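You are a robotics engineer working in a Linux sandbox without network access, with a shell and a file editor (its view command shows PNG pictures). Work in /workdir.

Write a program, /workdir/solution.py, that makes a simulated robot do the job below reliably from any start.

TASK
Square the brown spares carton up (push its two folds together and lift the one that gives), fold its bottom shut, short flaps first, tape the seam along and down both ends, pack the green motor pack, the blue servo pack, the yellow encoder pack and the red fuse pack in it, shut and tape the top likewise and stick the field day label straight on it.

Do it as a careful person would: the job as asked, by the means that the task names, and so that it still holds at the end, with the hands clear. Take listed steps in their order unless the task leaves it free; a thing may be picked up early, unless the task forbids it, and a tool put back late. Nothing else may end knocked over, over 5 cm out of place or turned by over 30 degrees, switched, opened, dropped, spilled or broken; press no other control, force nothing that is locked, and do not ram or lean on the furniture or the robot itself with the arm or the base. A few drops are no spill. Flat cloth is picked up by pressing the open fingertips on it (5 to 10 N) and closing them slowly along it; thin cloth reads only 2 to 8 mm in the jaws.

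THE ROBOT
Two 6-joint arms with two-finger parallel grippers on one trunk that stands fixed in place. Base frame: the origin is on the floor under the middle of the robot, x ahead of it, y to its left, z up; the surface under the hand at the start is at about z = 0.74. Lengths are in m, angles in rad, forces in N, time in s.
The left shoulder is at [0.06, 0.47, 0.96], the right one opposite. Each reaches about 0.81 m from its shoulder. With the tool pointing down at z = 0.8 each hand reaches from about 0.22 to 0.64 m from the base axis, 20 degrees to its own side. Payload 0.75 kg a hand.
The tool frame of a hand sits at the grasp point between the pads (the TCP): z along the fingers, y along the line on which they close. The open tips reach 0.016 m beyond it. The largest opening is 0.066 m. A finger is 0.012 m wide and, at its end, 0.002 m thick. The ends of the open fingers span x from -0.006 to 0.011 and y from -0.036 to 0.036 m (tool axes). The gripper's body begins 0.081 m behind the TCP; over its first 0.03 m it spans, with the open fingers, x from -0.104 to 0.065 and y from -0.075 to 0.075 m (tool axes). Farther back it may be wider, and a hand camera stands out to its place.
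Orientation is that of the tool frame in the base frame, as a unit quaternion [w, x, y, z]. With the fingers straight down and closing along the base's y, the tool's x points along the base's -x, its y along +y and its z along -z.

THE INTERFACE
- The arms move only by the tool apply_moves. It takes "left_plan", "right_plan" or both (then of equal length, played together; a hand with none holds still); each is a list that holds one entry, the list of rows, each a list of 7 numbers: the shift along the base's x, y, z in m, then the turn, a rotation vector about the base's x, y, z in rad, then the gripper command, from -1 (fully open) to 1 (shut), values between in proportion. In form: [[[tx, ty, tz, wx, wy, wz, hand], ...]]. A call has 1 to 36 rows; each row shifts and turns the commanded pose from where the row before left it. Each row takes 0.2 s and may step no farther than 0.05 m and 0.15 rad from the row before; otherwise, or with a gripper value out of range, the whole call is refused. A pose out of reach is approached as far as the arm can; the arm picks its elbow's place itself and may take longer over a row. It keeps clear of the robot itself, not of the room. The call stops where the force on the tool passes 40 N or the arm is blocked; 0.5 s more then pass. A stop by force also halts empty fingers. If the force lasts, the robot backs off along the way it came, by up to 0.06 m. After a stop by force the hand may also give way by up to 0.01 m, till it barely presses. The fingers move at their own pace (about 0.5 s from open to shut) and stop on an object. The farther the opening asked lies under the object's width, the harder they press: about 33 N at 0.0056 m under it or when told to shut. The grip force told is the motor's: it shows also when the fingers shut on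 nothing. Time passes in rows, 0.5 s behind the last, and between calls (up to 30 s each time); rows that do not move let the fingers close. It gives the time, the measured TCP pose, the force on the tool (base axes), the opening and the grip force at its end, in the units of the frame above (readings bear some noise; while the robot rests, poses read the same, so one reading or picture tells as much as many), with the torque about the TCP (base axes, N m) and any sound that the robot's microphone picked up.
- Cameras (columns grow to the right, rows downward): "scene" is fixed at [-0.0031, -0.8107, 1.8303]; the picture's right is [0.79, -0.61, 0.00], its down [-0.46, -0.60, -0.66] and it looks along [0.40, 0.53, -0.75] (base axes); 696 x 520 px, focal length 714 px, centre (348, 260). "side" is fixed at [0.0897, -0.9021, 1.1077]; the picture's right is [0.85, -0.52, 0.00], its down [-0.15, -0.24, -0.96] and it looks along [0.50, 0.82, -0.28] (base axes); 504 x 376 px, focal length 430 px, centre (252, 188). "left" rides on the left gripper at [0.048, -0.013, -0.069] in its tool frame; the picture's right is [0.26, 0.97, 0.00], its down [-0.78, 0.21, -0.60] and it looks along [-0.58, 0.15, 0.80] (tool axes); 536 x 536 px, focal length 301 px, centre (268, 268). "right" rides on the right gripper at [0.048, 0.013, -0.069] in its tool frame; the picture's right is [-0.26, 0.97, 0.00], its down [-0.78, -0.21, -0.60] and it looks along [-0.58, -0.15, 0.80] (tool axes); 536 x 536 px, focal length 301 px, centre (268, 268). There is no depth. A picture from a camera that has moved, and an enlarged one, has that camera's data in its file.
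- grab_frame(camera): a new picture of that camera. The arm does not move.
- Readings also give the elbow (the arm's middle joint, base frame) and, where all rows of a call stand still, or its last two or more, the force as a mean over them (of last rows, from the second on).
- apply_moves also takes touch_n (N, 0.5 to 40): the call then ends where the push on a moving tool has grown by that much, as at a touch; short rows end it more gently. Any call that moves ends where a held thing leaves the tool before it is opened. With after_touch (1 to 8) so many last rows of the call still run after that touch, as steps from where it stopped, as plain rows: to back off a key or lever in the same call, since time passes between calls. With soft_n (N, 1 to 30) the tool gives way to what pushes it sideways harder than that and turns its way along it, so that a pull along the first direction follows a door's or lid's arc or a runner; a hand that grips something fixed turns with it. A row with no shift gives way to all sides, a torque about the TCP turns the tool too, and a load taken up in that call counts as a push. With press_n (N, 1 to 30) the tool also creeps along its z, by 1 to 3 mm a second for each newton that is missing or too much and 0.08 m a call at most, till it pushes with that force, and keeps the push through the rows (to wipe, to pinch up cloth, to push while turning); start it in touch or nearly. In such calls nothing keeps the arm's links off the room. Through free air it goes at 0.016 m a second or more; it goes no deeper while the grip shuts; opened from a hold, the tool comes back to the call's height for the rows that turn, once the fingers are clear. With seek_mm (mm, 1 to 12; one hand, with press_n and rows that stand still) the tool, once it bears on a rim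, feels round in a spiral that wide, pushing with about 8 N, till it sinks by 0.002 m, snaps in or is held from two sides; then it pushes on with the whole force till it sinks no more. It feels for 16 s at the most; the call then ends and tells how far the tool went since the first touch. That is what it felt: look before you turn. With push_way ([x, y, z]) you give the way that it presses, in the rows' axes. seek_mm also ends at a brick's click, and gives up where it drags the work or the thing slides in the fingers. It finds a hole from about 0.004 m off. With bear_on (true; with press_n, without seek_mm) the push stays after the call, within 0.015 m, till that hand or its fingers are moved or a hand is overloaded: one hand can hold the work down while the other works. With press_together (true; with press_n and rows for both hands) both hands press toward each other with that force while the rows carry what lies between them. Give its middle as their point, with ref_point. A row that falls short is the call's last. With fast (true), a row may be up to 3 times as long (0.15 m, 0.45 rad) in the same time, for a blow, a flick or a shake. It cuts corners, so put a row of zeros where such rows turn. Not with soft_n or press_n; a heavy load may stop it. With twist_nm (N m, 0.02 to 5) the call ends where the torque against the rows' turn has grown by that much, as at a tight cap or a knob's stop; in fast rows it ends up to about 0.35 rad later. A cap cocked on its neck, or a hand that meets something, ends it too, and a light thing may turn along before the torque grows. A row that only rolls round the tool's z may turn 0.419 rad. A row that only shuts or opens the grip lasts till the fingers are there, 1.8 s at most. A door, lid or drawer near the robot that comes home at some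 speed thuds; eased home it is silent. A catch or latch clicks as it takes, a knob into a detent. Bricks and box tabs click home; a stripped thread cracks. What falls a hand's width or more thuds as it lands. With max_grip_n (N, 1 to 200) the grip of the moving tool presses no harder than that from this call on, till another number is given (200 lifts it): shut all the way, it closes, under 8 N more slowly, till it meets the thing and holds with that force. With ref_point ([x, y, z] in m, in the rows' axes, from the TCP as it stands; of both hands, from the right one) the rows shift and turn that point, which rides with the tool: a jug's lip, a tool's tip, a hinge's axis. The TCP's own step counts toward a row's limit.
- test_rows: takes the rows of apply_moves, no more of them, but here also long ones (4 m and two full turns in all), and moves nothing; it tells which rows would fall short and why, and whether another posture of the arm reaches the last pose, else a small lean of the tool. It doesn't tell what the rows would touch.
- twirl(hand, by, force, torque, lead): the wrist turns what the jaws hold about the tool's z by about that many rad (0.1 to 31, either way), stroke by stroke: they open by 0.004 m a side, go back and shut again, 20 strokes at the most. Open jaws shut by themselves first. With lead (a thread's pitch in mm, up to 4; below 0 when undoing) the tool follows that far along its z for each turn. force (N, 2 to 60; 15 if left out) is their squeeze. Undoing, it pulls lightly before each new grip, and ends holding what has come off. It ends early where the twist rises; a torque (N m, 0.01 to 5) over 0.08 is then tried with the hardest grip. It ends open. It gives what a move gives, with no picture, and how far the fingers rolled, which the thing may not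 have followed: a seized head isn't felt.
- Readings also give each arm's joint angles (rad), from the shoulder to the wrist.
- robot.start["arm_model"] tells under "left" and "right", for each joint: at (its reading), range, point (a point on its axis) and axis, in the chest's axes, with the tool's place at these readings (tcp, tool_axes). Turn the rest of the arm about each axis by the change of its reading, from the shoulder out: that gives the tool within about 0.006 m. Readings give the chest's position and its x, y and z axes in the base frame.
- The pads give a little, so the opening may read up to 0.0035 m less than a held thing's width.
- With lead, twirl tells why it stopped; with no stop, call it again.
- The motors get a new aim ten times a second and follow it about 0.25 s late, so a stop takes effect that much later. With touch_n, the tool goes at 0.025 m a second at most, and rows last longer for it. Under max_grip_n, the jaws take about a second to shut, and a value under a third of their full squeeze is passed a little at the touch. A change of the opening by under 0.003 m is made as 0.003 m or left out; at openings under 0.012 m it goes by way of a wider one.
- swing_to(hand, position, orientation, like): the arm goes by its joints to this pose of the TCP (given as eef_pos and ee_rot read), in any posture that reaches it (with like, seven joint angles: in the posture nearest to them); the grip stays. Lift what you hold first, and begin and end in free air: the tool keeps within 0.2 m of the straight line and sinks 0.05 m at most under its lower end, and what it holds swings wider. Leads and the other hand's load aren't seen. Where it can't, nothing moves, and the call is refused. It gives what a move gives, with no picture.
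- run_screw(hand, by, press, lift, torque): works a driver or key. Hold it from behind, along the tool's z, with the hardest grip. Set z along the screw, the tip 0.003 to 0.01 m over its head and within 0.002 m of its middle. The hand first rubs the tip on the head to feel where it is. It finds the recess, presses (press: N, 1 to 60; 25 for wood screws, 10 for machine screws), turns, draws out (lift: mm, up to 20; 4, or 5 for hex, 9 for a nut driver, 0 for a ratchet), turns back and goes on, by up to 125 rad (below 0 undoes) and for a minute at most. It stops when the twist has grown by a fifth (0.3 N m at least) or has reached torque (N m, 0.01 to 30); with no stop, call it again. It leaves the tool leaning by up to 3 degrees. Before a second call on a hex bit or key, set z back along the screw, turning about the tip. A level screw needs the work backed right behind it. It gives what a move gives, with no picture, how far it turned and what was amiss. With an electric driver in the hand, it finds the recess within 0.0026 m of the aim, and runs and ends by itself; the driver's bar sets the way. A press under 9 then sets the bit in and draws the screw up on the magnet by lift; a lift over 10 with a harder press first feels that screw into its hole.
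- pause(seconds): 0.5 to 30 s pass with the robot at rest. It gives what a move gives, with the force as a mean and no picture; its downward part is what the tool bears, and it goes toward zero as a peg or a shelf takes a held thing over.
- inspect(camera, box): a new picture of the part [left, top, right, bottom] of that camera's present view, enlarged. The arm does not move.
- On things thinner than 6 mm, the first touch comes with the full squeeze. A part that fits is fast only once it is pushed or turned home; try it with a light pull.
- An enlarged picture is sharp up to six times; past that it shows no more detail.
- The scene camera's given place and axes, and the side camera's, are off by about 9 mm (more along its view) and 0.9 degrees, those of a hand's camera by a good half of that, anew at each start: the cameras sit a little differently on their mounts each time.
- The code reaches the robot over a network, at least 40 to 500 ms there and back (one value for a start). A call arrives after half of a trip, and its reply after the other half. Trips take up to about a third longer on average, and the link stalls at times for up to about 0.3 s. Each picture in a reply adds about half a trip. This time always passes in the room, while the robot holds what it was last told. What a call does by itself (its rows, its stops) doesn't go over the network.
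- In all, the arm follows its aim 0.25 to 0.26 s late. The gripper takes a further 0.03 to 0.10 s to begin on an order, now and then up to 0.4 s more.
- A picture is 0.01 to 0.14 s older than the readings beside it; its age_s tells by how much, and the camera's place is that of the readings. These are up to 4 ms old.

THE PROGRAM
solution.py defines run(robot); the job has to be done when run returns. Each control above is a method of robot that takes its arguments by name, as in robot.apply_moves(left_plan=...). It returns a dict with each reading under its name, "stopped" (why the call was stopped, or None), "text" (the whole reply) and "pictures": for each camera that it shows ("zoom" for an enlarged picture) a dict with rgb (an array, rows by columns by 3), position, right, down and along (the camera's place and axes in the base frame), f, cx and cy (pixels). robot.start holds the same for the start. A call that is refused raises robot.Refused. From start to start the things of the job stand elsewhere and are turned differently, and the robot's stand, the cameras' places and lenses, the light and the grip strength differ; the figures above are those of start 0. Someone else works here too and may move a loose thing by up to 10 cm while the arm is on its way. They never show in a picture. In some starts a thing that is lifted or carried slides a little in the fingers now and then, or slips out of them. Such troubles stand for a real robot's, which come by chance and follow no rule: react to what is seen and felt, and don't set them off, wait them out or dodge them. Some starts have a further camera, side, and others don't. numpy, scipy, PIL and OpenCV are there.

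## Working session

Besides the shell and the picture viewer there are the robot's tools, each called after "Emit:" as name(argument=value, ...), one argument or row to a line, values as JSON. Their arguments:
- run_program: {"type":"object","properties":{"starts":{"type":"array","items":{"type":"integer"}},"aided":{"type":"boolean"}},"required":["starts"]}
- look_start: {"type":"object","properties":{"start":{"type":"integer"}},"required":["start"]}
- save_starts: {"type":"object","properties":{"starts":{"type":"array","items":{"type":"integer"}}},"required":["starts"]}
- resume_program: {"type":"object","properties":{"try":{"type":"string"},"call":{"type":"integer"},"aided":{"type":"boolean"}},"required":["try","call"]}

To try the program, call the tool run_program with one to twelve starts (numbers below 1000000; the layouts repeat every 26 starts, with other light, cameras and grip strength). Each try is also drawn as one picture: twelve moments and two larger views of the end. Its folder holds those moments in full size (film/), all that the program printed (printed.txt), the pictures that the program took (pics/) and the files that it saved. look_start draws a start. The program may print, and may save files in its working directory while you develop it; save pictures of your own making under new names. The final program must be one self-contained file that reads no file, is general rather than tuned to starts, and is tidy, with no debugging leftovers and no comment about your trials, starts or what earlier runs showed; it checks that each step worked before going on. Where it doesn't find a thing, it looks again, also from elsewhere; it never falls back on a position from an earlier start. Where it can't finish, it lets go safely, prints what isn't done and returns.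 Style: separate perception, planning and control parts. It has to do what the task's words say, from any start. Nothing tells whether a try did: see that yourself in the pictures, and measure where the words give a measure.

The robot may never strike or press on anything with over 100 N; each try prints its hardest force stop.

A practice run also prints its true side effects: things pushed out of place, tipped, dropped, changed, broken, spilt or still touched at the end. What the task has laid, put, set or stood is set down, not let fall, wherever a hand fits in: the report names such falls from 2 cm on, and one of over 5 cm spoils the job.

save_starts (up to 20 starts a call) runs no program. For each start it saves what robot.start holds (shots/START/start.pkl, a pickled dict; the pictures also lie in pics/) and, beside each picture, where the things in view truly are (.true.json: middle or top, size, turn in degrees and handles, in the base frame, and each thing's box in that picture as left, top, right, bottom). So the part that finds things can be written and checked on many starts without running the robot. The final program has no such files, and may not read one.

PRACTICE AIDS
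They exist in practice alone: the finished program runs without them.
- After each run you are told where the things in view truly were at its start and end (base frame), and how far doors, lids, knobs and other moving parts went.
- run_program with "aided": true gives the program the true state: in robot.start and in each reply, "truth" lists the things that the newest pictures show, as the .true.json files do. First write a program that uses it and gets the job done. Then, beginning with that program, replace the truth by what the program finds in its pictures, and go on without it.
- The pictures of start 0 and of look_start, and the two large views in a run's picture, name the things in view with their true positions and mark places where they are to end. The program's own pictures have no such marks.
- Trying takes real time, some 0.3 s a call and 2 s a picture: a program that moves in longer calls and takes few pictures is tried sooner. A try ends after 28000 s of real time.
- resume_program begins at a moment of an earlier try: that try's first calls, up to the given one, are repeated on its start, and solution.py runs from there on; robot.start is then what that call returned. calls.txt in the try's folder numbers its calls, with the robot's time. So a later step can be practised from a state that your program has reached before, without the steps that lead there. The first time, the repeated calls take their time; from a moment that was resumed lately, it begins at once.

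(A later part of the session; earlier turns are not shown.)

```bash
cd /workdir && cat src/f_plan.py
```

```text
# ======================================================================
# Planning: room, reach and places. A margin of 1 is ample; under 0 a move can't be made.
# ======================================================================

SAFE_LEVEL = TABLE + 0.32
STAND = Block.spanning(Pose(), (-0.3, 0.17), (-0.7, 0.7), (0, 0.85))
GIVE = 0.004  # m by which a hand aims beyond its place for each newton that it exerts

# Balls (x, y, z, radius) that cover a shut finger and the rest of a hand, in the tool frame.
FINGER_BALLS = np.array([(0.002, 0.001, 0.012, 0.004), (0, 0.005, -0.005, 0.008), (0, 0.01, -0.028, 0.015),
                         (0, 0.014, -0.055, 0.022)])
HAND_BALLS = np.array([(0, -0.055, -0.095, 0.022), (0, 0, -0.095, 0.03), (0, 0.055, -0.095, 0.022), (0, 0, -0.14, 0.04),
                       (0, 0, -0.2, 0.04), (0.05, 0, -0.08, 0.026), (-0.08, 0, -0.125, 0.03)])


def outline(*things):
    """Tiny balls all over things."""
    points = np.concatenate([block.surface() for thing in things for block in thing.blocks()])
    return np.column_stack([points, np.full(len(points), 0.001)])


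def swept(balls, poses):
    return np.concatenate([np.column_stack([pose(balls[:, :3]), balls[:, 3]]) for pose in poses])


def apart(balls, others):
    distances = np.linalg.norm(balls[:, None, :3] - others[None, :, :3], axis=2)
    return float((distances - balls[:, 3:] - others[:, 3]).min())


def distance_from(block, balls):
    """How far a block is from the nearest of the balls."""
    return float((block.distance(balls[:, :3]) - balls[:, 3]).min())


def choose(options, margins, purpose):
    """Of (cost, option) pairs, the option whose least margin is best for its cost."""
    best, choice = -math.inf, None
    for cost, option in sorted(options, key=lambda pair: pair[0]):
        least = 1.0
        if least - cost <= best:
            break
        for margin in margins(option):
            least = min(least, margin)
            if least <= max(0.0, best + cost):
                break
        else:
            best, choice = least - cost, option
    if choice is None:
        raise Trouble("there is no room or no reach to " + purpose)
    return choice


def places(xs, ys, yaws):
    """Frames on the table, on a grid given by (first, last, step) three times; the turn is in degrees."""
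    ranges = [np.arange(first, last + step / 2, step) for first, last, step in (xs, ys, yaws)]
    return [flat_pose(x, y, TABLE, rad(yaw)) for x, y, yaw in itertools.product(*ranges)]


def effort(a, b):
    """The cost of moving a thing between two frames."""
    return norm((b.p - a.p)[:2]) + 0.2 * abs(wrap(b.yaw - a.yaw))


Move = collections.namedtuple("Move", "paths gap")  # each hand's waypoints, and the jaws' gap


class Grasp(collections.namedtuple("Grasp", "side block grip gap")):
    """A hand's move onto a pack; the grip is its pose in the frame of the pack's block."""

    @property
    def paths(self):
        return {self.side: descent(self.block.pose * self.grip)}


class GunGrasp(collections.namedtuple("GunGrasp", "frame grip")):
    """The right hand's move onto the lying gun, whose frame this is."""

    side, gap = "right", 0.052

    @property
    def paths(self):
        return {"right": fetching(self.frame * self.grip)}


# A move that sets the fallen gun right, with the jaws' gap on its handle and the gun as it then lies.
Righting = collections.namedtuple("Righting", "paths gap pinch gun")


class Labelling(collections.namedtuple("Labelling", "side label flip skew tilt")):
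    """A hand's move onto the label, with its grip and the lean of the other hand as it presses the label on."""

    gap = 0.03

    @property
    def paths(self):
        return {self.side: peeling(self.label, self.flip, self.skew)}


class World:
    """What is known to stand where."""

    def __init__(self, edge, things, clutter_points):
        self.edge, self.things, self.clutter = edge, things, cKDTree(clutter_points)
        self.lifted = None  # the name of a thing that a hand has taken from its place
        self.packed = {}  # the blocks of the packs that are done with, in the carton's frame

    def but(self, name, thing):
        """The world as it would be with a thing elsewhere."""
        other = copy.copy(self)
        other.things = {**self.things, name: thing}
        return other

    def clearance(self, balls, without=()):
        points = balls[:, :3]
        distance = self.clutter.query(points, distance_upper_bound=0.12)[0] - 0.004
        blocks = [block for name, thing in self.things.items() if name not in (*without, self.lifted)
                  for block in thing.blocks()]
        for block in blocks + [STAND]:
            distance = np.minimum(distance, block.distance(points))
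        return float((distance - balls[:, 3]).min())

    def room_inside(self, balls):
        """The margin for reaching into the open carton. The fingers may brush its walls."""
        carton = self.things["carton"]
        body, *flaps = carton.blocks()
        shaft = Block(body.pose, body.size + (0.016, 0.016, 1))
        low = balls[balls[:, 2] < TABLE + carton.hinge]
        packs = [Block(carton.frame * block.pose, block.size) for block in self.packed.values()]
        return min([float(np.min(-shaft.distance(low[:, :3]) - low[:, 3], initial=1))]
                   + [distance_from(block, balls) + 0.012 for block in flaps]
                   + [distance_from(block, balls) + 0.009 for block in packs]) / 0.015

    def room(self, balls, without=()):
        over_table = 1.0 if "table" in without else (balls[:, 2] - balls[:, 3] - TABLE).min() / 0.005
        return min(over_table, (self.clearance(balls, without) - 0.003) / 0.022)


class Planner:
    def __init__(self, models, world):
        self.models, self.world = models, world

    def with_carton(self, carton):
        return Planner(self.models, self.world.but("carton", carton))

    def balls(self, side, poses, gap, held=None):
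        """Balls that cover a hand, what it holds (balls in the tool frame) and its forearm, at all these poses."""
        model, finger = self.models[side], FINGER_BALLS + (0, gap / 2, 0, 0)
        hand = np.concatenate([finger, finger * (1, -1, 1, 1), HAND_BALLS] + ([] if held is None else [held]))
        wrists = np.array([pose.p - model.hand * pose.R[:, 2] for pose in poses])
        elbows = model.elbows(wrists)
        forearm = np.concatenate([wrists + k * (elbows - wrists) for k in (0.2, 0.4, 0.6, 0.8, 1.0)])
        return np.concatenate([swept(hand, poses), np.column_stack([forearm, np.full(len(forearm), 0.035)])])

    def margins(self, move, without=(), held=None):
        for side, path in move.paths.items():
            yield self.models[side].rate(path)[0]
        for side, path in move.paths.items():
            yield self.world.room(self.balls(side, along(path), move.gap, held), without)
            aims = [pose.shifted(GIVE * pose.load[:3]) for pose in path]
            yield distance_from(STAND, self.balls(side, aims, move.gap)) / 0.025

    def route(self, side, here, goal, gap, held, others, heavy):
        """Joint angles to pass through on a clear way to a goal; others are the balls of the other arm."""
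        model = self.models[side]

        def lowered(k):
            """The posture a part of the way along in which what the hand holds is no higher than it has to be."""
            q = np.add(here, k * np.subtract(goal, here))
            q[4] = math.copysign(max(abs(q[4]), BENT), q[4])
            point = model.chain(here)[0].toward(model.chain(goal)[0], k).p
            for point[2] in np.arange(TABLE + 0.07, SAFE_LEVEL + 0.1, 0.02):
                for _ in range(3):
                    for solution in model.solve(Pose(point, model.chain(q)[0].R))[:1]:
                        q[:3] = solution[:3]
                if clearance(tuple(q), tuple(q)) > 0.04:
                    break
            return tuple(q)

        def retreats(q):
            """Postures higher up and nearer the shoulder, each as a list of one stop; and the empty list."""
            pose = model.chain(q)[0]
            rise, inward = max(SAFE_LEVEL - pose.p[2], 0), unit((model.shoulder - pose.p) * (1, 1, 0))
            tracks = [model.follow(along([pose, pose.shifted(up * Z + back * inward)]), q)
                      for up, back in ((rise / 2, 0.02), (rise, 0.04), (rise + 0.08, 0.08), (rise, 0.18))]
            return [[]] + [[tuple(track[-1])] for track in tracks
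                           if track is not None and model.room(track) > 0.05 and (track[:, 4] * q[4]).min() > 0]

        @functools.cache
        def clearance(a, b):
            track = np.concatenate([np.linspace(c, d, 2 + int(np.abs(d - c).max() / 0.08))
                                    for c, d in itertools.pairwise(model.stops(a, b))])
            balls = self.balls(side, [model.chain(q)[0] for q in track], gap, held)
            return min(self.world.clearance(balls), apart(balls, others) - 0.01, (balls[:, 2] - balls[:, 3]).min() - TABLE)

        here, goal, home = tuple(here), tuple(goal), tuple(model.solve(self.home(side))[0])
        ends = min(clearance(here, here), clearance(goal, goal))
        floor, ample = min(0.0, ends - 0.006), min(0.03, ends - 0.002)
        ways = [[here] + up + aside + over + [goal] for up in retreats(here) for aside in ([], [home]) for over in retreats(goal)]
        options = [(0.02 * len(way) + 0.02 * np.abs(np.diff(way, axis=0)).max(1).sum(), way) for way in ways]
        if heavy and np.abs(np.subtract(goal, here)).max() > 0.8:
            options.append((-0.5, [here, *map(lowered, np.linspace(0, 1, 7)[1:-1]), goal]))
        way = choose(options, lambda way: ((clearance(*leg) - floor) / (ample - floor) for leg in zip(way, way[1:])),
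                     "move the %s hand" % side)
        return np.array(way[1:])

    def home(self, side):
        return Pose((0.33, SIGN[side] * 0.36, SAFE_LEVEL), lean(vec(-1, SIGN[side] * 0.4, 0), 10))

    def watch(self, side, target, distance, toward, slant):
        """A move to where a hand's camera sees a target well, from about this bearing, distance and slant."""
        options = [(0.01 * abs(steeper) + 0.004 * abs(aside) + 2 * more,
                    Move({side: [watching(target, heading(toward + rad(aside)), distance + more, slant - steeper)]}, MAX_GAP))
                   for steeper in (20, 10, 0, -10, -20) for aside in (-30, 0, 30) for more in (0, 0.06, 0.15)]

        def margins(move):
            yield from self.margins(move)
            yield (self.world.clearance(self.balls(side, move.paths[side], MAX_GAP)) - 0.02) / 0.03

        return choose(options, margins, "look with the %s hand" % side)

    # ---- the flat carton

    def drag(self, start, goal):
        """The move that takes the flat carton to a goal: by the right hand alone where it needn't turn."""
        def paths(side, spots):
            shoulder = self.models[side].shoulder
            for spot in (vec(x, y, 0) for x, y in spots):
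                ends = [start.middle(spot), goal.middle(spot)]
                reach = max(norm((end - shoulder)[:2]) for end in ends)
                if reach < 0.66 and min(end[0] for end in ends) > self.world.edge + 0.02:
                    path = dragging(start, goal, spot, shoulder, float(np.interp(reach, (0.57, 0.63), (5, 16))))
                    yield spot, functools.cache(lambda path=path: min(
                        self.margins(Move({side: path}, 0.03), ("carton", *PACKS)))), path

        if abs(wrap(goal.frame.yaw - start.frame.yaw)) < rad(4):
            options = [(norm(spot), ([margin], {"right": path}))
                       for spot, margin, path in paths("right", itertools.product((-0.06, 0, 0.06), repeat=2))]
        else:
            spots = list(itertools.product((-0.165, -0.11, 0, 0.11, 0.165), (-0.105, 0, 0.105)))
            options = [(3 * (0.4 - norm(a - b)), ([left_margin, right_margin], {"left": left, "right": right}))
                       for (a, left_margin, left), (b, right_margin, right)
                       in itertools.product(paths("left", spots), paths("right", spots))
                       if norm(a - b) > 0.24 and min(l.p[1] - r.p[1] for l, r in zip(left, right)) > 0.1]
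        return Move(choose(options, lambda option: (margin() for margin in option[0]), "drag the carton")[1], 0.03)

    def sliding_room(self, start, goal):
        balls = swept(outline(Sleeve.flat(0, 0, 0)) - (0, 0, TABLE, 0), along([start.middle, goal.middle], 0.02, 0.1))
        return self.world.room(balls, ("carton", "table", *PACKS))

    def squaring_margins(self, frame):
        yield (frame.p[0] - self.world.edge - 0.075) / 0.03
        yield from self.margins(Move(squaring(frame), 0), ("carton", "table", *PACKS))
        leaning = [Sleeve(frame * Pose(-0.01 * X), rad(angle)) for angle in (22, 45, 68, 90, 112, 135)]
        yield self.world.room(outline(Sleeve(frame), *leaning), ("carton", "table", *PACKS))

    def squaring_place(self, flat):
        options = [(1.5 * effort(flat.middle, place), Sleeve.flat(*place.p[:2], place.yaw))
                   for place in places((0.34, 0.5, 0.02), (-0.32, -0.14, 0.02), (-100, -60, 5))]
        straight = [(cost - 0.1, Sleeve.flat(*option.middle.p[:2], flat.frame.yaw)) for cost, option in options
                    if abs(wrap(option.frame.yaw - flat.frame.yaw)) < rad(2.5)]
        return choose([(-0.3, flat)] + straight + options, lambda option: self.squaring_margins(option.frame),
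                      "square the carton")

    def way(self, flat, goal):
        """The places through which the flat carton is dragged to a goal, turning it a part of the way at a time."""
        if goal is flat:
            return [flat]
        angle = wrap(goal.frame.yaw - flat.frame.yaw)
        turns = math.ceil((abs(angle) - rad(4)) / rad(35))
        spots = [tuple(place.p[:2]) for place in places((0.32, 0.5, 0.02), (-0.32, -0.12, 0.02), (0, 0, 1))]
        first, last = (0, *flat.middle.p[:2]), (turns, *goal.middle.p[:2])

        @functools.cache
        def at(stop):
            lying = Sleeve.flat(*stop[1:], flat.frame.yaw + angle * stop[0] / max(turns, 1))
            return lying, min(1.0, (stop[1] - self.world.edge - 0.07) / 0.03, self.sliding_room(lying, lying))

        queue, reached = [(0.0, [first])], set()
        while queue:
            cost, stops = heapq.heappop(queue)
            stop = stops[-1]
            if stop in reached:
                continue
            if len(stops) > 1:
                (before, had), (lying, has) = at(stops[-2]), at(stop)
                if self.sliding_room(before, lying) < min(had, has, 0.3) - 0.1 or not self.can(self.drag, before, lying):
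                    continue
            if stop == last:
                return [at(stop)[0] for stop in stops]
            reached.add(stop)
            onward = [(stop[0] + 1, *spot) for spot in spots + [last[1:]] if math.dist(spot, stop[1:]) < 0.07]
< truncated lines 295-321 >
...th}), "carry the carton") for side in SIDES}
        return Move(paths, gap), min(margins(paths))

    def rolling(self, carton, goal, rolls, without=()):
        """The move that rolls the carton over to an axis by one of these angles, clear of what stands round; and its margin."""
        start = clamp_axis(carton)
        balls = swept(outline(carton), [start.inv()])

        def best(roll):
            rooms = {lift: self.world.room(swept(balls, [axis * Pose(R=turn(Y, rad(done * roll))) for axis, done
                                                         in carried(start, goal, lift)]), ("carton", "table", *without))
                     for lift in (0.16, 0.19, 0.22, 0.25)}
            for lift in sorted(rooms, key=lambda lift: -min(rooms[lift], 0.6)):
                with contextlib.suppress(Trouble):
                    move, margin = self.both_ends(start, goal, roll, lift, 0.045, without)
                    return move, min(margin, 0.3 + rooms[lift])
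            return None, -1.0

        return choose([(0.0, best(roll)) for roll in rolls], lambda option: option[1:], "roll the carton over")

    def sliding(self, carton, frame):
        """The move that slides the standing carton to a frame, and its margin."""
        axes = clamp_axis(carton), clamp_axis(carton.moved(frame))
        with contextlib.suppress(Trouble):
            return self.both_ends(*axes, 0, 0, 0.045, ())
        move, margin = self.both_ends(*axes, 0, 0, 0, ())
        return move, 0.3 * margin

    def on_flaps(self, bending, carton):
        """Both hands' move on two flaps."""
        return Move({side: choose([(0.03 * abs(more), bending(carton, side, more)) for more in (0, 2, 4, -7, -14)],
                                  lambda path: [2 * self.models[side].rate(path)[0]], "fold a flap") for side in SIDES},
                    0.04 if bending is folding_short else 0)

    def work_moves(self, carton):
        """All that the hands do at the standing carton: the moves, each with what is held in it."""
        yield Move({"left": holding_flaps(carton) + holding_aside(carton)}, MAX_GAP), None
        for grip in (gun_grip(), sagged(gun_grip(), 1.3)):
            yield Move({"right": taping(carton, grip)}, 0.02), swept(outline(Gun(Pose())), [grip.inv()])
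        yield self.on_flaps(folding_short, carton), None
        yield self.on_flaps(spreading, carton), None
        yield self.on_flaps(folding_long, carton.folded(0, 0, *[-STAY * spread_angle(carton)] * 2)), None
        if not carton.inverted:
            for name, size in PACKS.items():
                yield Move({"right": descent(stowed(carton, name, PACKS)[0] * pack_grip(size), 0.2)}, MAX_GAP), None

    def work_margins(self, frame):
        cartons = [Carton(frame, inverted, (0, 0, 0, 0)) for inverted in (True, False)]
        yield (cartons[1].pieces()[0][:, 0].min() - self.world.edge + 0.04) / 0.04
        yield self.world.room(outline(cartons[1].folded(0, 0, -90, -90)), ("carton", "table", *PACKS))
        try:
            for move, held in itertools.chain(*map(self.work_moves, cartons)):
                yield from self.margins(move, ("carton", "gun", *PACKS), held)
            yield self.rolling(cartons[0], clamp_axis(cartons[1]), (180, -180), PACKS)[1] + 0.1
        except Trouble:
            yield -1.0

    def work_place(self):
        usual = flat_pose(0.42, -0.18, TABLE, rad(30))
        return choose([(effort(usual, place), place) for place in places((0.34, 0.48, 0.01), (-0.24, -0.12, 0.02),
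                                                                        (10, 40, 5))],
                      self.work_margins, "work on the carton")

    def traffic(self, way, work):
        """Low balls that cover what the carton and the hands sweep through in the whole job."""
        lying = way[-1]
        upright = Carton(work, False, np.radians((0, 0, -90, -90)))
        moves = [(self.drag(a, b), None) for a, b in zip(way, way[1:])] + [(Move(squaring(lying.frame), 0), None)]
        moves += [*self.work_moves(Carton(work, True, (0, 0, 0, 0))), *self.work_moves(upright.folded(0, 0, 0, 0))]
        for axis in [clamp_axis(upright)] + [clamp_axis(Sleeve(lying.frame * Pose(x * X), rad(90))) for x in (0, -0.04)]:
            moves.append((Move({side: [fork(side, axis, roll, 0.03) for roll in (0, 180)] for side in SIDES}, 0.045), None))
        balls = np.concatenate(
            [self.balls(side, along(path), move.gap, held) for move, held in moves for side, path in move.paths.items()]
            + [swept(outline(Sleeve.flat(0, 0, 0)) - (0, 0, TABLE, 0), along([flat.middle for flat in way], 0.02, 0.1)),
               outline(upright, *(Sleeve(lying.frame * Pose(x * X), rad(135)) for x in (0, -0.04)))])
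        return balls[balls[:, 2] - balls[:, 3] < TABLE + 0.07]

    # ---- the packs

    @staticmethod
    def grasps(side, block, stowing=False, straight=False):
        """A hand's ways to take a pack, with their costs. The jaws set the pack square to themselves."""
        slants = [(0, 0)] + [(9, 0), (-9, 0), (17, 0), (-17, 0), (0, 14), (0, -14)] * (not straight)
        for tilt, (sideways, askew), spun, play in itertools.product(
                (8, 0, 16) + (24, 32, 40) * (not stowing), slants, map(block.spun, range(4)), (0.026, 0.018, 0.011)):
            width, grip = spun.size[1] + 0.006 * bool(askew), pack_grip(spun.size, tilt)
            if width < 0.056 and not (stowing and spun.size[1] > spun.size[0]):
                gripped = spun.pose * Pose().turned(turn(Z, rad(askew)) @ turn(X, rad(sideways)), grip(TIP))
                yield (0.012 * abs(tilt - 8) + 0.03 * abs(sideways) + 0.02 * abs(askew)
                       + 20 * (0.026 - play + width - min(block.size[:2])),
                       Grasp(side, Block(gripped, spun.size), grip, min(width + play, MAX_GAP)))

    def grasp(self, name, side, block, stowing=False):
        """The best grasp of a pack: on the table, or in the carton to put it right."""
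        carton = self.world.things["carton"]
        inside = isinstance(carton, Carton) and carton.holds(block)

        def margins(grasp):
            yield from self.margins(grasp, (name,) + ("carton",) * inside)
            if inside:
                yield self.world.room_inside(self.balls(side, along(grasp.paths[side]), grasp.gap))

        return choose(self.grasps(side, block, stowing, stowing and not inside), margins, "take the %s pack" % name)

    def first_to_move(self, names):
        """Which of these packs is best moved first, and by which hand. The right one has to hand it over."""
        options = [(cost + 0.25 * (side == "right") - 0.1 * grasp.block.pose.p[1], (name, grasp)) for name in names
                   for side in SIDES for cost, grasp in self.grasps(side, self.world.things[name])]
        name, grasp = choose(options, lambda option: self.margins(option[1], option[:1]), "take a pack out of the way")
        return name, grasp.side

    def spot(self, name, grasp, suits, costs):
        """Where a grasped pack is best put down: a free place that suits."""
        shoulder = self.models[grasp.side].shoulder

        def margins(block):
            yield (block.corners()[:, 0].min() - self.world.edge) / 0.02
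            yield (self.world.clearance(outline(block), (name,)) - 0.01) / 0.035
            yield from suits(block)
            yield from self.margins(grasp._replace(block=block), (name,))

        return choose([(costs(place.p) + 0.002 * abs(aside),
                        standing_on(TABLE, grasp.block.size, *place.p[:2], bearing(shoulder - place.p) + rad(aside)))
                       for place in places((0.28, 0.58, 0.02), (-0.12, 0.46, 0.02), (0, 0, 1))
                       for aside in (0, 45, -45, 90, -90)], margins, "put the %s pack down" % name)

    def handing_over(self, name, grasp):
        """Where a grasped pack is put down for the other hand to take it."""
        taker = OTHER[grasp.side]

        def suits(block):
            yield (0.64 - norm((block.pose.p - self.models[taker].shoulder)[:2])) / 0.04
            yield max(min(self.margins(Grasp(taker, spun, pack_grip(spun.size), MAX_GAP), (name,)))
                      for spun in map(block.spun, range(4)) if spun.size[1] <= spun.size[0])

        return self.spot(name, grasp, suits, lambda point: norm(point[:2] - (0.36, 0.02)))

    def in_the_way(self, name, traffic, work):
        """Whether a pack lies in the traffic, or will be out of reach once the carton stands at its work place."""
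        block, later = self.world.things[name], self.with_carton(Carton(work, False, np.radians((0, 0, -60, -60))))
        return distance_from(block, traffic) < 0.01 or not (self.can(later.grasp, name, "left", block)
                                                            or self.can(later.grasp, name, "right", block, True))

    def parking(self, name, grasp, traffic):
        """Where the left hand puts a grasped pack to have it out of the traffic."""
        return self.spot(name, grasp, lambda spot: [(distance_from(spot, traffic) - 0.018) / 0.02],
                         lambda point: 1.5 * norm((point - grasp.block.pose.p)[:2]))

    # ---- the gun

    def gun_grasp(self, carton):
        """A grasp of the gun with which the carton can be taped. The jaws set right a gun that lies a little askew."""
        frame = self.world.things["gun"].frame

        def margins(grasp):
            yield from self.margins(grasp, ("gun",))
            for times in (0, 1.3):
                yield self.models["right"].rate(taping(carton, sagged(grasp.grip, times)))[0] + 0.1

        return choose([(0.01 * (31 - tilt) + 0.025 * abs(askew),
                        GunGrasp(frame.turned(turn(Z, rad(askew)), frame(gun_grip().p)), gun_grip(tilt)))
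                       for tilt in (31, 27, 23, 19) for askew in (0, 7, -7)], margins, "take the tape gun")

    def gun_return(self, frame, grip):
        """The move that lays the gun down where it was, or nearly so."""
        return choose([(0.03 * abs(askew), GunGrasp(frame.turned(turn(Z, rad(askew))), grip)) for askew in (0, 8, -8, 16, -16)],
                      lambda move: self.margins(move, ("gun", "table")), "lay the tape gun down")

    def handle_grips(self):
        """The right hand's poses on the handle of the fallen gun that it has room for, with their costs and styles."""
        gun = self.world.things["gun"]
        for style in itertools.product((0, 0.04, 0.075), (1, -1), (0, 20, -20, 40, -40, 55, -55), (0, 22, -22)):
            taken = on_handle(gun, *style)
            if (min(self.margins(Move({"right": descent(taken, 0.13)}, GunGrasp.gap), ("gun", "table"))) > 0
                    and distance_from(gun.blocks()[1], self.balls("right", descent(taken), GunGrasp.gap)) > 0):
                yield 0.005 * abs(style[2]) + 0.015 * abs(style[3]), taken, style

    def gun_righting(self, home):
        """The move that takes a fallen gun back to where it was, or at least toward there."""
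        def hoists(taken, sign, tilt):
            """The hand leans back so far that the gun hangs with its roller ahead, and doesn't stand on it."""
            for tilts in itertools.product((5, -20), (tilt - 42, tilt - 55)):
                for place in (home.shifted(vec(x, y, 0)) for x in (0, -0.05) for y in (0, 0.04, -0.04, 0.08)):
                    path = hoisting(taken, place, sign, tilts, self.models["right"].shoulder)
                    hanging = [Pose(pose.p - Z * 0.2) for pose in along(path[3:5])]
                    yield 0.005 * np.abs(tilts).sum() + 4 * effort(home, place) - 2, (path, hanging + [place], 0.003)

        def tows(taken):
            for k, turning in itertools.product((1, 0.6, 0.3, 0), (1, 0.5, 0)):
                place = Pose(gun.frame.p + k * (home.p - gun.frame.p) * (1, 1, 0),
                             turn(Z, turning * wrap(home.yaw - gun.frame.yaw)) @ gun.frame.R)
                frames = along([gun.frame, place])[1:] + ([toppling(place, 90) * place] if gun.up == 0 else [])
                if gun.up == 0 or effort(gun.frame, place) > 0.03:
                    yield 3 * effort(home, place), (towing(gun, taken, place), frames, 0.006)

        def margins(option):
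            path, frames, _ = option
            yield from self.margins(Move({"right": path}, GunGrasp.gap), ("gun", "table"))
            yield self.world.room(outline(*map(Gun, frames)), ("gun", "table")) + 0.8

        gun, options = self.world.things["gun"], []
        for cost, taken, (ahead, sign, tilt, sideways) in self.handle_grips():
            ways = itertools.chain(tows(taken), hoists(taken, sign, tilt) if gun.up < 0 and ahead == sideways == 0 else ())
            options += [(cost + more, option) for more, option in ways]
        path, frames, squeeze = choose(options, margins, "put the fallen tape gun back")
        return Righting({"right": path}, GunGrasp.gap, gun.handle.size[1 if gun.up else 2] - squeeze, Gun(frames[-1]))

    # ---- the label

    def labelling(self):
        """The best way to take the label and stick it on, and its margin."""
        carton, label = self.world.things["carton"], self.world.things["feeder"].frame

        def margins(way):
            place = label_place(carton, way.side)
            dabs = dabbing(place, 0.031, way.tilt) + dabbing(place, -0.033, way.tilt)
            yield from self.margins(way, ("feeder",))
            yield from self.margins(Move({way.side: laying(place, way.flip, way.skew)}, 0.01), ("carton",))
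            yield from self.margins(Move({OTHER[way.side]: dabs}, 0.03), ("carton",))

        way = choose([(0.02 * abs(skew) + 0.005 * (tilt - 25), Labelling(side, label, flip, skew, tilt))
                      for side in SIDES for flip in (1, -1) for skew in (0, 15, -15, 30, -30) for tilt in (25, 40, 55)],
                     margins, "take the label and stick it on")
        return way, min(margins(way)) - 0.02 * abs(way.skew)

    def labelling_place(self):
        """Where the shut carton has to stand for the label to be taken and stuck on."""
        carton = self.world.things["carton"]

        def margins(moved):
            if moved is not carton:
                yield (moved.pieces()[0][:, 0].min() - self.world.edge + 0.01) / 0.03
                frames = along([carton.frame, moved.frame])
                yield self.world.room(outline(*map(carton.moved, frames)), ("carton", "table")) + 0.2
            planner = self.with_carton(moved)
            yield planner.labelling()[1] if self.can(planner.labelling) else -1.0
            if moved is not carton:
                yield self.sliding(carton, moved.frame)[1] if self.can(self.sliding, carton, moved.frame) else -1.0

        return choose([(-0.5, carton)] + [(effort(carton.frame, place), carton.moved(place)) for place in
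                                          places((0.33, 0.45, 0.03), (-0.34, 0.18, 0.04), (-15, 45, 15))],
                      margins, "take the label and stick it on")
```

```bash
cd /workdir && cat src/e_moves.py
```

```text
# ======================================================================
# Planning: the paths on which the hands work on the things. Angles given as plain numbers are in degrees.
# ======================================================================

MAX_GAP = 0.066
TIP = vec(0.0025, 0, 0.016)  # the point between the fingertips, in the tool frame
CAMERA, CAMERA_AIM = vec(0.048, 0, -0.069), 31  # where a hand's camera sits, and how far off the tool's z it sees best


def tip_at(R, point):
    return Pose(point - R @ TIP, R)


def lean(toward, tilt):
    """The tool's axes when it leans back from upright toward a direction; the jaws close across that direction."""
    way, c, s = heading(bearing(toward)), math.cos(rad(tilt)), math.sin(rad(tilt))
    return axes_zx(-s * way - c * Z, c * way - s * Z)


def watching(target, toward, distance, slant):
    """The pose from which a hand's camera looks at a target, standing off toward a direction."""
    eye = target - distance * lean(toward, slant)[:, 2]
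    R = lean(toward, slant - CAMERA_AIM)
    return Pose(eye - R @ CAMERA, R)


# For the left hand (the right one mirrors it): its place, the point of the table that it points at, and its roll.
SURVEY = (((0.36, 0.34, 1.08), (0.38, 0.33), 0), ((0.25, 0.35, 1.05), (0.45, 0.3), -30),
          ((0.3, 0.2, 1.15), (0.58, 0), 0), ((0.36, 0.14, 1.12), (0.42, -0.12), 0),
          ((0.4, 0.18, 1.1), (0.4, 0.14), 0), ((0.5, 0.22, 0.98), (0.56, 0.08), 0),
          ((0.5, 0.32, 1.0), (0.42, 0.12), -70), ((0.42, 0.12, 0.95), (0.44, 0.05), -110),
          ((0.34, 0.13, 0.97), (0.5, 0.16), -60), ((0.28, 0.28, 0.96), (0.44, 0.15), 70),
          ((0.44, 0.15, 1.0), (0.38, 0.1), 100), ((0.46, 0.4, 1.04), (0.45, 0.2), 120),
          ((0.36, 0.55, 1.08), (0.44, 0.58), 20), ((0.45, 0.58, 1.06), (0.45, 0.6), -60))


def surveying(side, shoulder):
    """Poses from which a hand's camera sees the table from many sides; the two hands keep out of each other's way."""
    poses, mirror = [], vec(1, SIGN[side], 1)
    for place, target, roll in SURVEY[::SIGN[side]]:
        way = mirror * (vec(*target, TABLE) - place)
        poses.append(Pose(mirror * place, turn(way, SIGN[side] * rad(roll))
                          @ axes_zx(way, (shoulder - mirror * place) * (1, 1, 0))))
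    return poses


def dragging(start, goal, spot, shoulder, tilt, force=6):
    """Fingertips pressed on a spot of the flat carton take it from one place to another."""
    frames = [start.middle.toward(goal.middle, k) for k in np.linspace(0, 1, 5)]
    toward = frames[2].inv()(shoulder) - spot
    poses = [frame * tip_at(lean(toward, tilt), spot + Z * 0.009) for frame in frames]
    pulls = [0.5 * force * unit(b.p - a.p + 1e-6) for a, b in zip(poses, poses[1:])]
    return ([poses[0].shifted(Z * 0.09), poses[0].shifted(Z * 0.012), poses[0].pushing(-Z * force)]
            + [pose.pushing(pull - Z * force) for pose, pull in zip(poses[1:], pulls)]
            + [poses[-1].shifted(Z * 0.012), poses[-1].shifted(Z * 0.09)])


def at_fold(frame, side, x, z, tilt=40, inward=0.0, down=0.0):
    """Shut fingers that point at one of the lying carton's two outer folds."""
    way = SIGN[side] * frame.R[:, 0]
    R = axes_zy(way * math.tan(rad(tilt)) - Z, -frame.R[:, 0])
    return tip_at(R, frame((x, 0, z))).pushing(inward * way - down * Z)


def at_rising_fold(frame, angle, inward=0.0, down=0.0, outside=0.0, above=0.0):
    x, z = vec(LONG / 2 + outside, 0.002 + above) + SHORT * heading(rad(angle))[:2]
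    return at_fold(frame, "right", x, z, 40 - 0.3 * min(angle, 60), inward, down)


FOLD_PUSH = {2: 18, 8: 18, 15: 17, 30: 12, 50: 7, 70: 4, 90: 3}  # the force with which the fold is pushed at each angle
OVERBEND = (100, 112, 125, 134)
STOP_AT_FOLD = -LONG / 2 - 0.006  # where the left fingers stand, for the carton to be pushed against
BESIDE_FOLDS = {"left": -LONG / 2 - 0.022, "right": LONG / 2 + SHORT + 0.022}


def squaring(frame):
    """The outline of both hands' moves in squaring the carton up."""
    paths = {side: [at_fold(frame, side, x, z) for z in (0.1, 0.004)] for side, x in BESIDE_FOLDS.items()}
    paths["left"] += [at_fold(frame, "left", STOP_AT_FOLD, 0.004)] + leaving_fold(frame)
    paths["right"] += [at_rising_fold(frame, angle) for angle in (2, 30, 60, 90) + OVERBEND]
    return paths


def leaving_fold(frame):
    return [at_fold(frame, "left", -0.13, 0.035), at_fold(frame, "left", -0.26, 0.14)]


def clamp_axis(carton):
    """The line on which both hands hold the carton between them: the y axis of this frame."""
    if isinstance(carton, Sleeve):
        return carton.middle * flat_pose(0, 0, carton.rise[2] / 2 + BOARD, math.pi / 2)
    return carton.frame.shifted(Z * (0.095 if carton.inverted else 0.084))


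def fork(side, axis, roll, out=0.0, force=0.0, tilt=13, skew=0):
    """Fingertips on one end of the carton; the y axis of the frame runs from hand to hand."""
    way = SIGN[side] * axis.R[:, 1]
    R = turn(axis.R[:, 1], rad(roll)) @ turn(Z, rad(skew)) @ lean(way, 90 - tilt * math.cos(rad(roll)))
    return tip_at(R, axis.p + way * (END + out)).pushing(-force * way)


def carried(start, goal, lift):
    """The line between the hands on its way at a height over the table (0 in sliding), with the part of the way done."""
    ends = [Pose((*end.p[:2], TABLE + lift), end.R) if lift else end for end in (start, goal)]
    return [(ends[0].toward(ends[1], done), done) for done in np.linspace(0, 1, 9)]


def carrying(side, start, goal, roll, lift, force, first, tilt, skew, over):
    """One hand's part in moving the carton between both hands, rolling it over on the way or else sliding it."""
    def pose(axis, done, out=0.0, push=0.0, up=0.0):
        return fork(side, axis.shifted(Z * up), first + done * roll, out, push, tilt, skew)

    return ([pose(start, 0, 0.04, up=over), pose(start, 0, 0.022, up=0.01), pose(start, 0, 0.003), pose(start, 0, 0, force)]
            + [pose(axis, done, 0, force) for axis, done in carried(start, goal, lift)]
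            + [pose(goal, 1, 0, force, -0.002), pose(goal, 1, 0.022, up=0.01), pose(goal, 1, 0.04, up=over)])


def on_flap(carton, way, angle, radius, off, shift=0.0):
    """A point by the flap that hinges toward a direction: so far from the hinge and off its outer face; and its normal."""
    short = abs(way @ carton.frame.R[:, 1]) > 0.5
    hinge = carton.frame((0, shift, carton.hinge - INSET * short)) + way * ((END if short else SIDE) - BOARD / 2)
    c, s = math.cos(rad(angle)), math.sin(rad(angle))
    normal = c * way + s * Z
    return hinge + radius * (c * Z - s * way) + off * normal, normal


# The paths on the flaps have two poses on the way in and three on the way out. The hand leans by so much more than usual.


def folding_short(carton, side, more):
    """Bends a short flap far into the carton, so that it stays down. The hand rights itself to clear the hinge.

    The light carton follows fingertips that slide on it. So they keep to one spot near the flap's edge till it is level,
    and then take a new one nearer the hinge.
    """
    way = SIGN[side] * carton.frame.R[:, 1]

    def pose(angle, radius, force=0.0):
        point, normal = on_flap(carton, way, angle, radius, 0.005)
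        return tip_at(lean(way, np.interp(angle, (100, 150), (31, 15)) + more), point).pushing(-force * normal)

    start = pose(min(math.degrees(carton.flaps[SIDES.index(side)]), 0) - 20, 0.06)
    return ([start.shifted(Z * 0.08), start]
            + [pose(angle, 0.06, min(angle / 4, 4)) for angle in np.linspace(0, 90, 7)]
            + [pose(65, 0.06), pose(45, 0.06), pose(45, 0.036)]
            + [pose(angle, 0.036, 7) for angle in np.linspace(66, 156, 7)]
            + [pose(100, 0.036), pose(55, 0.036), pose(55, 0.036).shifted(Z * 0.09)])


def folding_long(carton, side, more):
    """Folds a long flap down: the left hand the far one, the right hand the near one.

    The leaning fingers cross, so that they meet the flaps' edges right opposite each other and don't turn the carton.
    """
    way = SIGN[side] * carton.frame.R[:, 0]
    R = lean(SIGN[side] * carton.frame.R[:, 1], 45 + 10 * SIGN[side] + more)
    first, depth = min(math.degrees(carton.flaps[2 + SIDES.index(side)]), 0) - 8, 0.017 - 0.002 * SIGN[side]

    def pose(angle, force=0.0):
        edge, _ = on_flap(carton, way, angle, FLAP, 0, 0.05 - SIGN[side] * CROSS)
        c, s = math.cos(rad(max(angle, 0))), math.sin(rad(max(angle, 0)))
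        return tip_at(R, edge + (0.019 * s + 0.01 * c) * way + (0.006 * s - depth * c) * Z).pushing(
            -force * (c * way + s * Z))

    start = pose(first).shifted(way * 0.014)
    return ([start.shifted(Z * 0.07), start]
            + [pose(angle, np.interp(angle, (first, 45), (1, 5))) for angle in np.linspace(first, 90, 10)]
            + [pose(70), pose(30), pose(30).shifted(Z * 0.06)])


CROSS = 0.018


def spread_angle(carton):
    """How far the long flaps are bent outward: for a hand to fit between them, and at the top to reach into the carton."""
    return 28 if carton.inverted else 85


def spreading(carton, side, more):
    """Bends a long flap outward. The hand keeps high till it is past the short flap."""
    way, widest = SIGN[side] * carton.frame.R[:, 0], spread_angle(carton)

    def pose(angle, force=0.0):
        point, normal = on_flap(carton, way, -angle, np.interp(angle, (0, 35, 70), (0.056, 0.061, 0.056)), -0.004,
                                0.068 - SIGN[side] * 0.02)
        tilt = np.interp(angle, (20, 70), (39, 49)) if side == "left" else 25
        return tip_at(lean(SIGN[side] * carton.frame.R[:, 1], tilt + more), point).pushing(force * normal)

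    start, end = pose(-max(math.degrees(carton.flaps[2 + SIDES.index(side)]), 0)).shifted(-way * 0.015), pose(widest / 2 - 15)
    return ([start.shifted(Z * 0.07), start]
            + [pose(angle, np.interp(angle, (0, 25), (1.5, 5))) for angle in np.linspace(0, widest, 6)]
            + [pose(0.7 * widest), end, end.shifted(Z * 0.08)])


def holding_flaps(carton):
    """The open left fingers press both long flaps flat."""
    pose = carton.frame * tip_at(lean(heading(rad(75)), 55), vec(0, 0.04, carton.top + 0.005))
    return [pose.shifted(Z * 0.12), pose.shifted(Z * 0.05), pose.pushing(-Z * 12)]


def holding_aside(carton):
    """The shut left fingers keep the far flap down, beside the tape's way."""
    pose = carton.frame * tip_at(lean(heading(rad(52)), 62), vec(0.05, 0.05, carton.top + 0.005))
    return [pose.shifted(Z * 0.035), pose.shifted(Z * 0.003), pose.pushing(-Z * 9)]


def gun_grip(tilt=31):
    """The right hand's pose in the gun's frame."""
    return Pose((-0.037, -0.018, -0.008), lean(-X, tilt))


def sagged(grip, times=1.0):
    """The grip once the lifted gun has sagged in the jaws."""
    return grip.toward(Pose((0.005, -0.002, 0.001), turn(Y, rad(6))).inv() * grip, times)


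def fetching(pose):
    """The way down to the lying gun."""
    return [pose.shifted(Z * 0.17), pose.shifted(Z * 0.055), pose]


GUN_TAIL = vec(-0.135, -0.018, 0)


def upright_across(point, across, sign, tilt):
    """A hand whose jaws close along a level line, one way round or the other, tilted about that line."""
    return Pose(point, turn(across, rad(tilt)) @ axes_zy(-Z, sign * across))


def on_handle(gun, ahead, sign, tilt, sideways):
    """A hand on the handle of the gun, whichever way up that lies; so far ahead of its tail."""
    point = np.maximum(gun.frame(GUN_TAIL + X * ahead), (-9, -9, TABLE + 0.021 + 0.0004 * abs(sideways)))
    return upright_across(point, gun.frame.R[:, 1 if gun.up else 2], sign, tilt).turned(turn(gun.frame.R[:, 0], rad(sideways)))


# The paths that set a fallen gun right have three poses to the grip, and two away from it.


def toppling(frame, angle):
    """The turn by which a gun that stands on edge tips over toward lying as it should."""
    fall = -unit(frame.R[:, 2] * (1, 1, 0))
    return Pose().turned(turn(cross(Z, fall), rad(angle)), vec(*frame(GUN_HUB)[:2], TABLE) + GUN_LEVEL * fall)


def towing(gun, taken, place):
    """The gun is dragged to a place; one that stands on edge is tipped over there."""
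    poses = [(gun.frame.toward(place, k) * gun.frame.inv() * taken).shifted(Z * 0.004) for k in np.linspace(0, 1, 6)]
    poses += [toppling(place, angle) * poses[-1] for angle in (24, 48) if gun.up == 0]
    drawn = descent(poses[-1], 0.05)[0]
    return descent(taken, 0.13) + poses + [drawn, drawn.shifted(Z * 0.09)]


def hoisting(taken, place, sign, tilts, shoulder):
    """The gun is lifted by its tail till it hangs, and is laid down at a place, roller first. It pivots in the jaws."""
    def over_place(x, z):
        return upright_across(place((x, GUN_TAIL[1], z)), place.R[:, 1], sign, np.interp(z, (0.05, 0.25), tilts))

    length, out = 0.284, (taken.p - shoulder) * (1, 1, 0)
    arc = [over_place(0.02 - length * math.sin(angle), length * math.cos(angle) - GUN_LEVEL)
           for angle in np.radians((8, 22, 40, 60))] + [over_place(GUN_TAIL[0], 0)]
    return (descent(taken, 0.13) + [taken.shifted(Z * 0.34 - unit(out) * max(norm(out) - 0.45, 0)), arc[0].shifted(Z * 0.085)]
            + arc + descent(arc[-1], 0.13)[1::-1])


# The roller's way over the carton: its place along the seam and over the top, the gun's slope, and the forces with
# which it presses along the seam and down. The hand rests between these runs.
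NEAR, FAR = -END - ROLLER_RADIUS, END + ROLLER_RADIUS
TAPE_RUNS = {
    "come": ((NEAR - 0.03, 0.04, 62, 0, 0), (NEAR - 0.018, -0.053, 70, 0, 0)),
    "meet near end": ((NEAR, -0.053, 70, 5, 0),),
    "climb": ((NEAR, -0.015, 68, 5, 0), (NEAR, 0, 66, 3, -2), (NEAR + 0.004, 0.02, 63, 0, -2), (0.015 - END, 0.02, 60, 1, 0),
              (0.018 - END, ROLLER_RADIUS, 60, 0, 8), (-0.05, ROLLER_RADIUS, 60, 0, 8)),
    "run": ((0.04, ROLLER_RADIUS, 45, 0, 8), (0.098, ROLLER_RADIUS, 30, 0, 8)),
    "round": ((0.108, ROLLER_RADIUS, 25, 0, 4), (END + 0.003, 0.011, 25, 0, 1), (FAR + 0.007, 0.004, 25, 0, 0),
              (FAR + 0.007, -0.008, 25, 0, 0)),
    "meet far end": ((FAR, -0.008, 25, -4, 0),),
    "cut": ((FAR, -0.025, 26, -4, 0), (FAR, -0.05, 36, -4, 0), (FAR, -0.056, 55, -4, 0)),
    "cut deeper": ((FAR, -0.059, 61, -5, 0),),
    "cut deepest": ((FAR, -0.062, 67, -6, 0),),
    "draw off": ((FAR + 0.01, -0.067, 58, 0, 0), (FAR + 0.025, -0.05, 55, 0, 0)),
    "leave": ((FAR + 0.028, 0.03, 55, 0, 0), (0.05, 0.07, 60, 0, 0), (-0.15, 0.06, 60, 0, 0))}


def taping(carton, grip, runs=TAPE_RUNS):
    """The right hand's path for these runs of a taping."""
    seam = carton.frame.R[:, 1]

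    def pose(place, height, slope, forward, down):
        roller, (c, s, _) = carton.frame((0, place, carton.top + height)), heading(rad(slope))
        R = axes_zx(-carton.frame.R[:, 0], -c * seam - s * Z)
        return (Pose(roller - R @ GUN_ROLLER, R) * grip).pushing(forward * seam - down * Z, roller)

    return [pose(*point) for run in runs for point in TAPE_RUNS[run]]


def pack_grip(size, tilt=8):
    """The hand's pose in a pack's frame: the jaws close along its y, and the hand leans toward its x."""
    return tip_at(lean(X, tilt), Z * (size[2] / 2 - 0.016))


# The packs go in two stacks in the middle of the carton, where the short flaps pass them. For each: how far its middle
# is from the seam, and how far it may be off along the seam.
LAYOUT = {"green": (0.029, 0.005), "blue": (0.031, 0.014), "yellow": (0.033, 0.01), "red": (0.036, 0.014)}


def stowed(carton, name, sizes):
    """A pack's frame as the hand lets go of it in the carton, and the block of the room that it then has to lie in.

    It goes on the lower stack. On the floor it lies along the seam and goes in tilted, for the hand to clear the wall;
    on top it lies across.
    """
    levels = {1: FLOOR, -1: FLOOR}
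    for other in itertools.takewhile(name.__ne__, PACKS):
        levels[min(levels, key=levels.get)] += sizes[other][2]
    half, size, (across, play) = min(levels, key=levels.get), sizes[name], LAYOUT[name]
    on_top = levels[half] > FLOOR
    lying = carton.frame * flat_pose(half * across, 0, levels[half] + size[2] / 2, rad(180 if on_top else -90))
    tilt = 0.0 if on_top else rad(10)
    return (lying.turned(turn(carton.frame.R[:, 1], -half * tilt)).shifted(Z * tilt * size[1] / 2),
            Block(lying, size + 2 * (vec(0.011, play, 0.009) if on_top else vec(play, 0.011, 0.009))))


def descent(pose, height=0.09):
    """The way down to a pose along the tool's own axis."""
    return [pose.shifted(-pose.R[:, 2] * height), pose.shifted(-pose.R[:, 2] * 0.03), pose]


def label_grip(pitch, flip, skew=0):
    """The hand's pose in the label's frame as it pinches the free end."""
    R = turn(Z, rad(skew)) @ axes_zx(vec(1, 0, -math.tan(rad(pitch))), flip * Y)
    return tip_at(R, vec(0.018 - LABEL[0] / 2, 0, -0.003))


def label_place(carton, side):
    """Where a hand lays the label: on the near flap, with the free end toward itself."""
    return carton.frame * flat_pose(-0.032, 0, carton.top, -SIGN[side] * math.pi / 2)


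def peeling(label, flip, skew):
    """Three poses to the label's free end, and three away with it."""
    pose = label * label_grip(20, flip, skew)
    back = -unit(pose.R[:, 2] * (1, 1, 0))
    return ([pose.shifted(0.05 * back + 0.1 * Z), pose.shifted(0.04 * back), pose]
            + [pose.shifted(label.R @ vec(-x, 0, z)) for x, z in ((0.03, 0.015), (0.08, 0.06), (0.08, 0.14))])


def laying(place, flip, skew):
    """Four poses lower the hanging label so that its far end lands first; in three more the fingers draw off it."""
    R = label_grip(35, flip, skew).R

    def pose(height, back=0.0):
        return place * tip_at(R, vec(LABEL[0] / 2 - math.sqrt(0.075 ** 2 - min(height, 0.05) ** 2) - back, 0, height))

    return [pose(0.1), pose(0.055), pose(0.03), pose(0.004), pose(0.006, 0.02), pose(0.015, 0.05), pose(0.08, 0.09)]


def dabbing(place, x, tilt):
    """Parted fingertips press the label on, leaning toward its far end."""
    pose = place * tip_at(lean(X, tilt), X * x)
    return [pose.shifted(Z * 0.015), pose.pushing(-Z * 8), pose.shifted(Z * 0.015)]
```

```bash
cd /workdir && sed -n 290,325p src/f_plan.py; cat t56.py; cat dry2.py | head -80
```

```text
                    continue
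            if stop == last:
                return [at(stop)[0] for stop in stops]
            reached.add(stop)
            onward = [(stop[0] + 1, *spot) for spot in spots + [last[1:]] if math.dist(spot, stop[1:]) < 0.07]
            for step in ([last] if stop[0] == turns else onward) + [(0, *spot) for spot in spots if stop == first]:
                if step == last or at(step)[1] > 0.1:
                    heapq.heappush(queue, (cost + 0.25 - 0.1 * at(step)[1] + math.dist(step[1:], stop[1:]), stops + [step]))
        raise Trouble("there is no room to turn the flat carton")

    @staticmethod
    def can(plan, *arguments):
        try:
            plan(*arguments)
        except Trouble:
            return False
        return True

    # ---- the carton between both hands

    def both_ends(self, start, goal, roll, lift, gap, without):
        """Both hands' move between two axes of the carton, and its margin. Shut fingers may meet the ends askew."""
        def margins(paths):
            return self.margins(Move(paths, gap), ("carton", *without))

        force = 14 if self.world.packed else 8
        styles = list(itertools.product((0, 20, -20, 40, -40), (13, 17, 24, 30, 36), [0], [0.17]) if roll else
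                      itertools.product([0], (17, 35, 56), [0] if gap else (0, 20, -20, 40, -40), (0.17, 0.09)))
        paths = {side: choose([(0.005 * abs(aside + skew) + 0.006 * tilt * bool(roll) - over,
                                carrying(side, start, goal, roll, lift, force, first + aside, tilt, skew, over))
                               for first in (0, 180) for aside, tilt, skew, over in styles],
                              lambda path: margins({side: path}), "carry the carton") for side in SIDES}
        return Move(paths, gap), min(margins(paths))

    def rolling(self, carton, goal, rolls, without=()):
        """The move that rolls the carton over to an axis by one of these angles, clear of what stands round; and its margin."""
exec(open('t55.py').read().split("if __name__")[0])
seen={}
for d in sorted(glob.glob('runs/0[89]*_start*')+glob.glob('runs/10*_start*')):
    fs=sorted(glob.glob(d+'/state_01_*.pkl'),key=lambda f:int(f.split('_')[-1][:-4]))
    if fs and os.path.exists(d+'/state_00_0.pkl'): seen[int(d.split('start')[-1])]=fs[0]
for st in sorted(seen)[int(sys.argv[1])::2]:
    J=loads(open(seen[st],'rb').read())[1]; P=J.planner; P.world.packed={}; Carton.unsure=(); t=time.time()
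    try: w=P.work_place()
    except Trouble: print(st,'NONE'); continue
    t=time.time()-t; o=named(P,w); ks=sorted(o,key=o.get)[:3]
    s=''
    for dy in (-3,3):
        o2=named(P,w.turned(turn(Z,rad(dy)))); k=min(o2,key=o2.get); s+=' | %+d %s=%.2f'%(dy,k,o2[k])
    print(st,fp(w),'%.0fs'%t,' '.join('%s=%.2f'%(k,o[k]) for k in ks),s,flush=True)
exec(open('lib.py').read())
import sys,time
stat={}
def callers(): return [f.name for f in traceback.extract_stack()[:-2]]
def play(self,paths):
    tr={s:self[s].track(p) for s,p in paths.items()}
    n=max(len(t) for t in tr.values()); stat['t']+=0.2*n+0.7
    for k in range(0,n,2):
        B=[J.planner.balls(s,[self[s].model.chain(tr[s][min(k,len(tr[s])-1)] if s in tr else self[s].q)[0]],self[s].gap,J.hands.held[s]) for s in SIDES]
        d=apart(*B)
        if d<stat['apart'][0]: stat['apart']=(round(d,3),[c for c in callers() if c not in('go','swing')][-2:])
    for s,p in paths.items():
        a=self[s]; dq=np.abs(np.diff(np.vstack([a.q,tr[s]]),axis=0)).max()
        if dq>stat['dq'][0]: stat['dq']=(round(dq,2),[c for c in callers() if c not in('go','swing')][-2:])
        a.read=tr[s][-1]-a.offsets; a.aim=p[-1]; g=(1-a.jaws)*MAX_GAP/2; c=callers()
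        if c[-1]=='set_jaws': a.gap=g+(0.007 if c[-2]=='take' else 0.017 if c[-2]=='take_gun' else 0)
def jump(self,side,q):
    a=self[side]; a.read=q-a.offsets; a.aim=a.pose; stat['t']+=4; stat['jumps'].append(side[0]+('!' if J.hands.held[side] is not None else ''))
def pause(self,s): stat['t']+=s
Rig.play,Rig.jump,Rig.pause=play,jump,pause
def sights_(self,c): stat['pics']+=len(c); return [1]*len(c)
Scout.sights=sights_; Job.sight_gun=lambda s:None; tape_shown=lambda *a:True; Scout.find=staticmethod(lambda s,n,g=None:copy.copy(g)); shown_in_place=lambda *a:True
seen=set(); find_label=lambda s,p:p
def find_pack(s,n,levels):
    b=J.things[n]; first=(st,n) not in seen; seen.add((st,n))
    return Block(b.pose.shifted(J.carton.frame.R[:,1]*(-0.016 if first and os.environ.get('OFF') else 0)),b.size)
def survey_(self):
    self.planner.world=(lambda e,t,c:World(e,t,c[c[:,2]<TABLE+0.28]))(*pickle.load(open('cal/w%d.pkl'%st,'rb')))
    self.planner.world.things['gun']=Gun(self.planner.world.things['gun'].frame)
    for s in SIDES: jump(self.rig,s,self.rig[s].model.rate(surveying(s,self.rig[s].model.shoulder)[-1:],self.rig[s].q)[1])
Scout.survey=survey_
for st in ([int(a) for a in sys.argv[1:]] or SV):
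    stat=dict(t=0,pics=0,apart=(1,),dq=(0,),jumps=[]); J=Job(NS(start=start(st),Refused=KeyboardInterrupt)); t=time.time(); r='ok'
    for w,step in J.steps():
        try: step()
        except Trouble as e:
            r='%s: %s %s'%(w,e,[f.name for f in traceback.extract_tb(e.__traceback__)][1:]); tb=e.__traceback__
            while tb:
                if tb.tb_frame.f_code.co_name=='route' and 'floor' in tb.tb_frame.f_locals:
                    L=tb.tb_frame.f_locals; r+=' needed %.3f here %.3f goal %.3f'%(L['floor'],L['clearance'](L['here'],L['here']),L['clearance'](L['goal'],L['goal']))
                    b=J.planner.balls(L['side'],[L['model'].chain(np.array(L[k]))[0] for k in ('here','goal')],L['gap'],L['held']); print('apart',apart(b,L['others']),np.array([L[k] for k in ('here','goal')]),[L['model'].chain(np.array(L[k]))[0].p for k in ('here','goal')], 'other',J.rig[OTHER[L['side']]].aim.p)
                tb=tb.tb_next
            break
    stat['t']=round(stat['t']); stat['jumps']=''.join(stat['jumps']); print(st,r,*stat.values(),'cpu%.0f'%(time.time()-t),flush=True)
```

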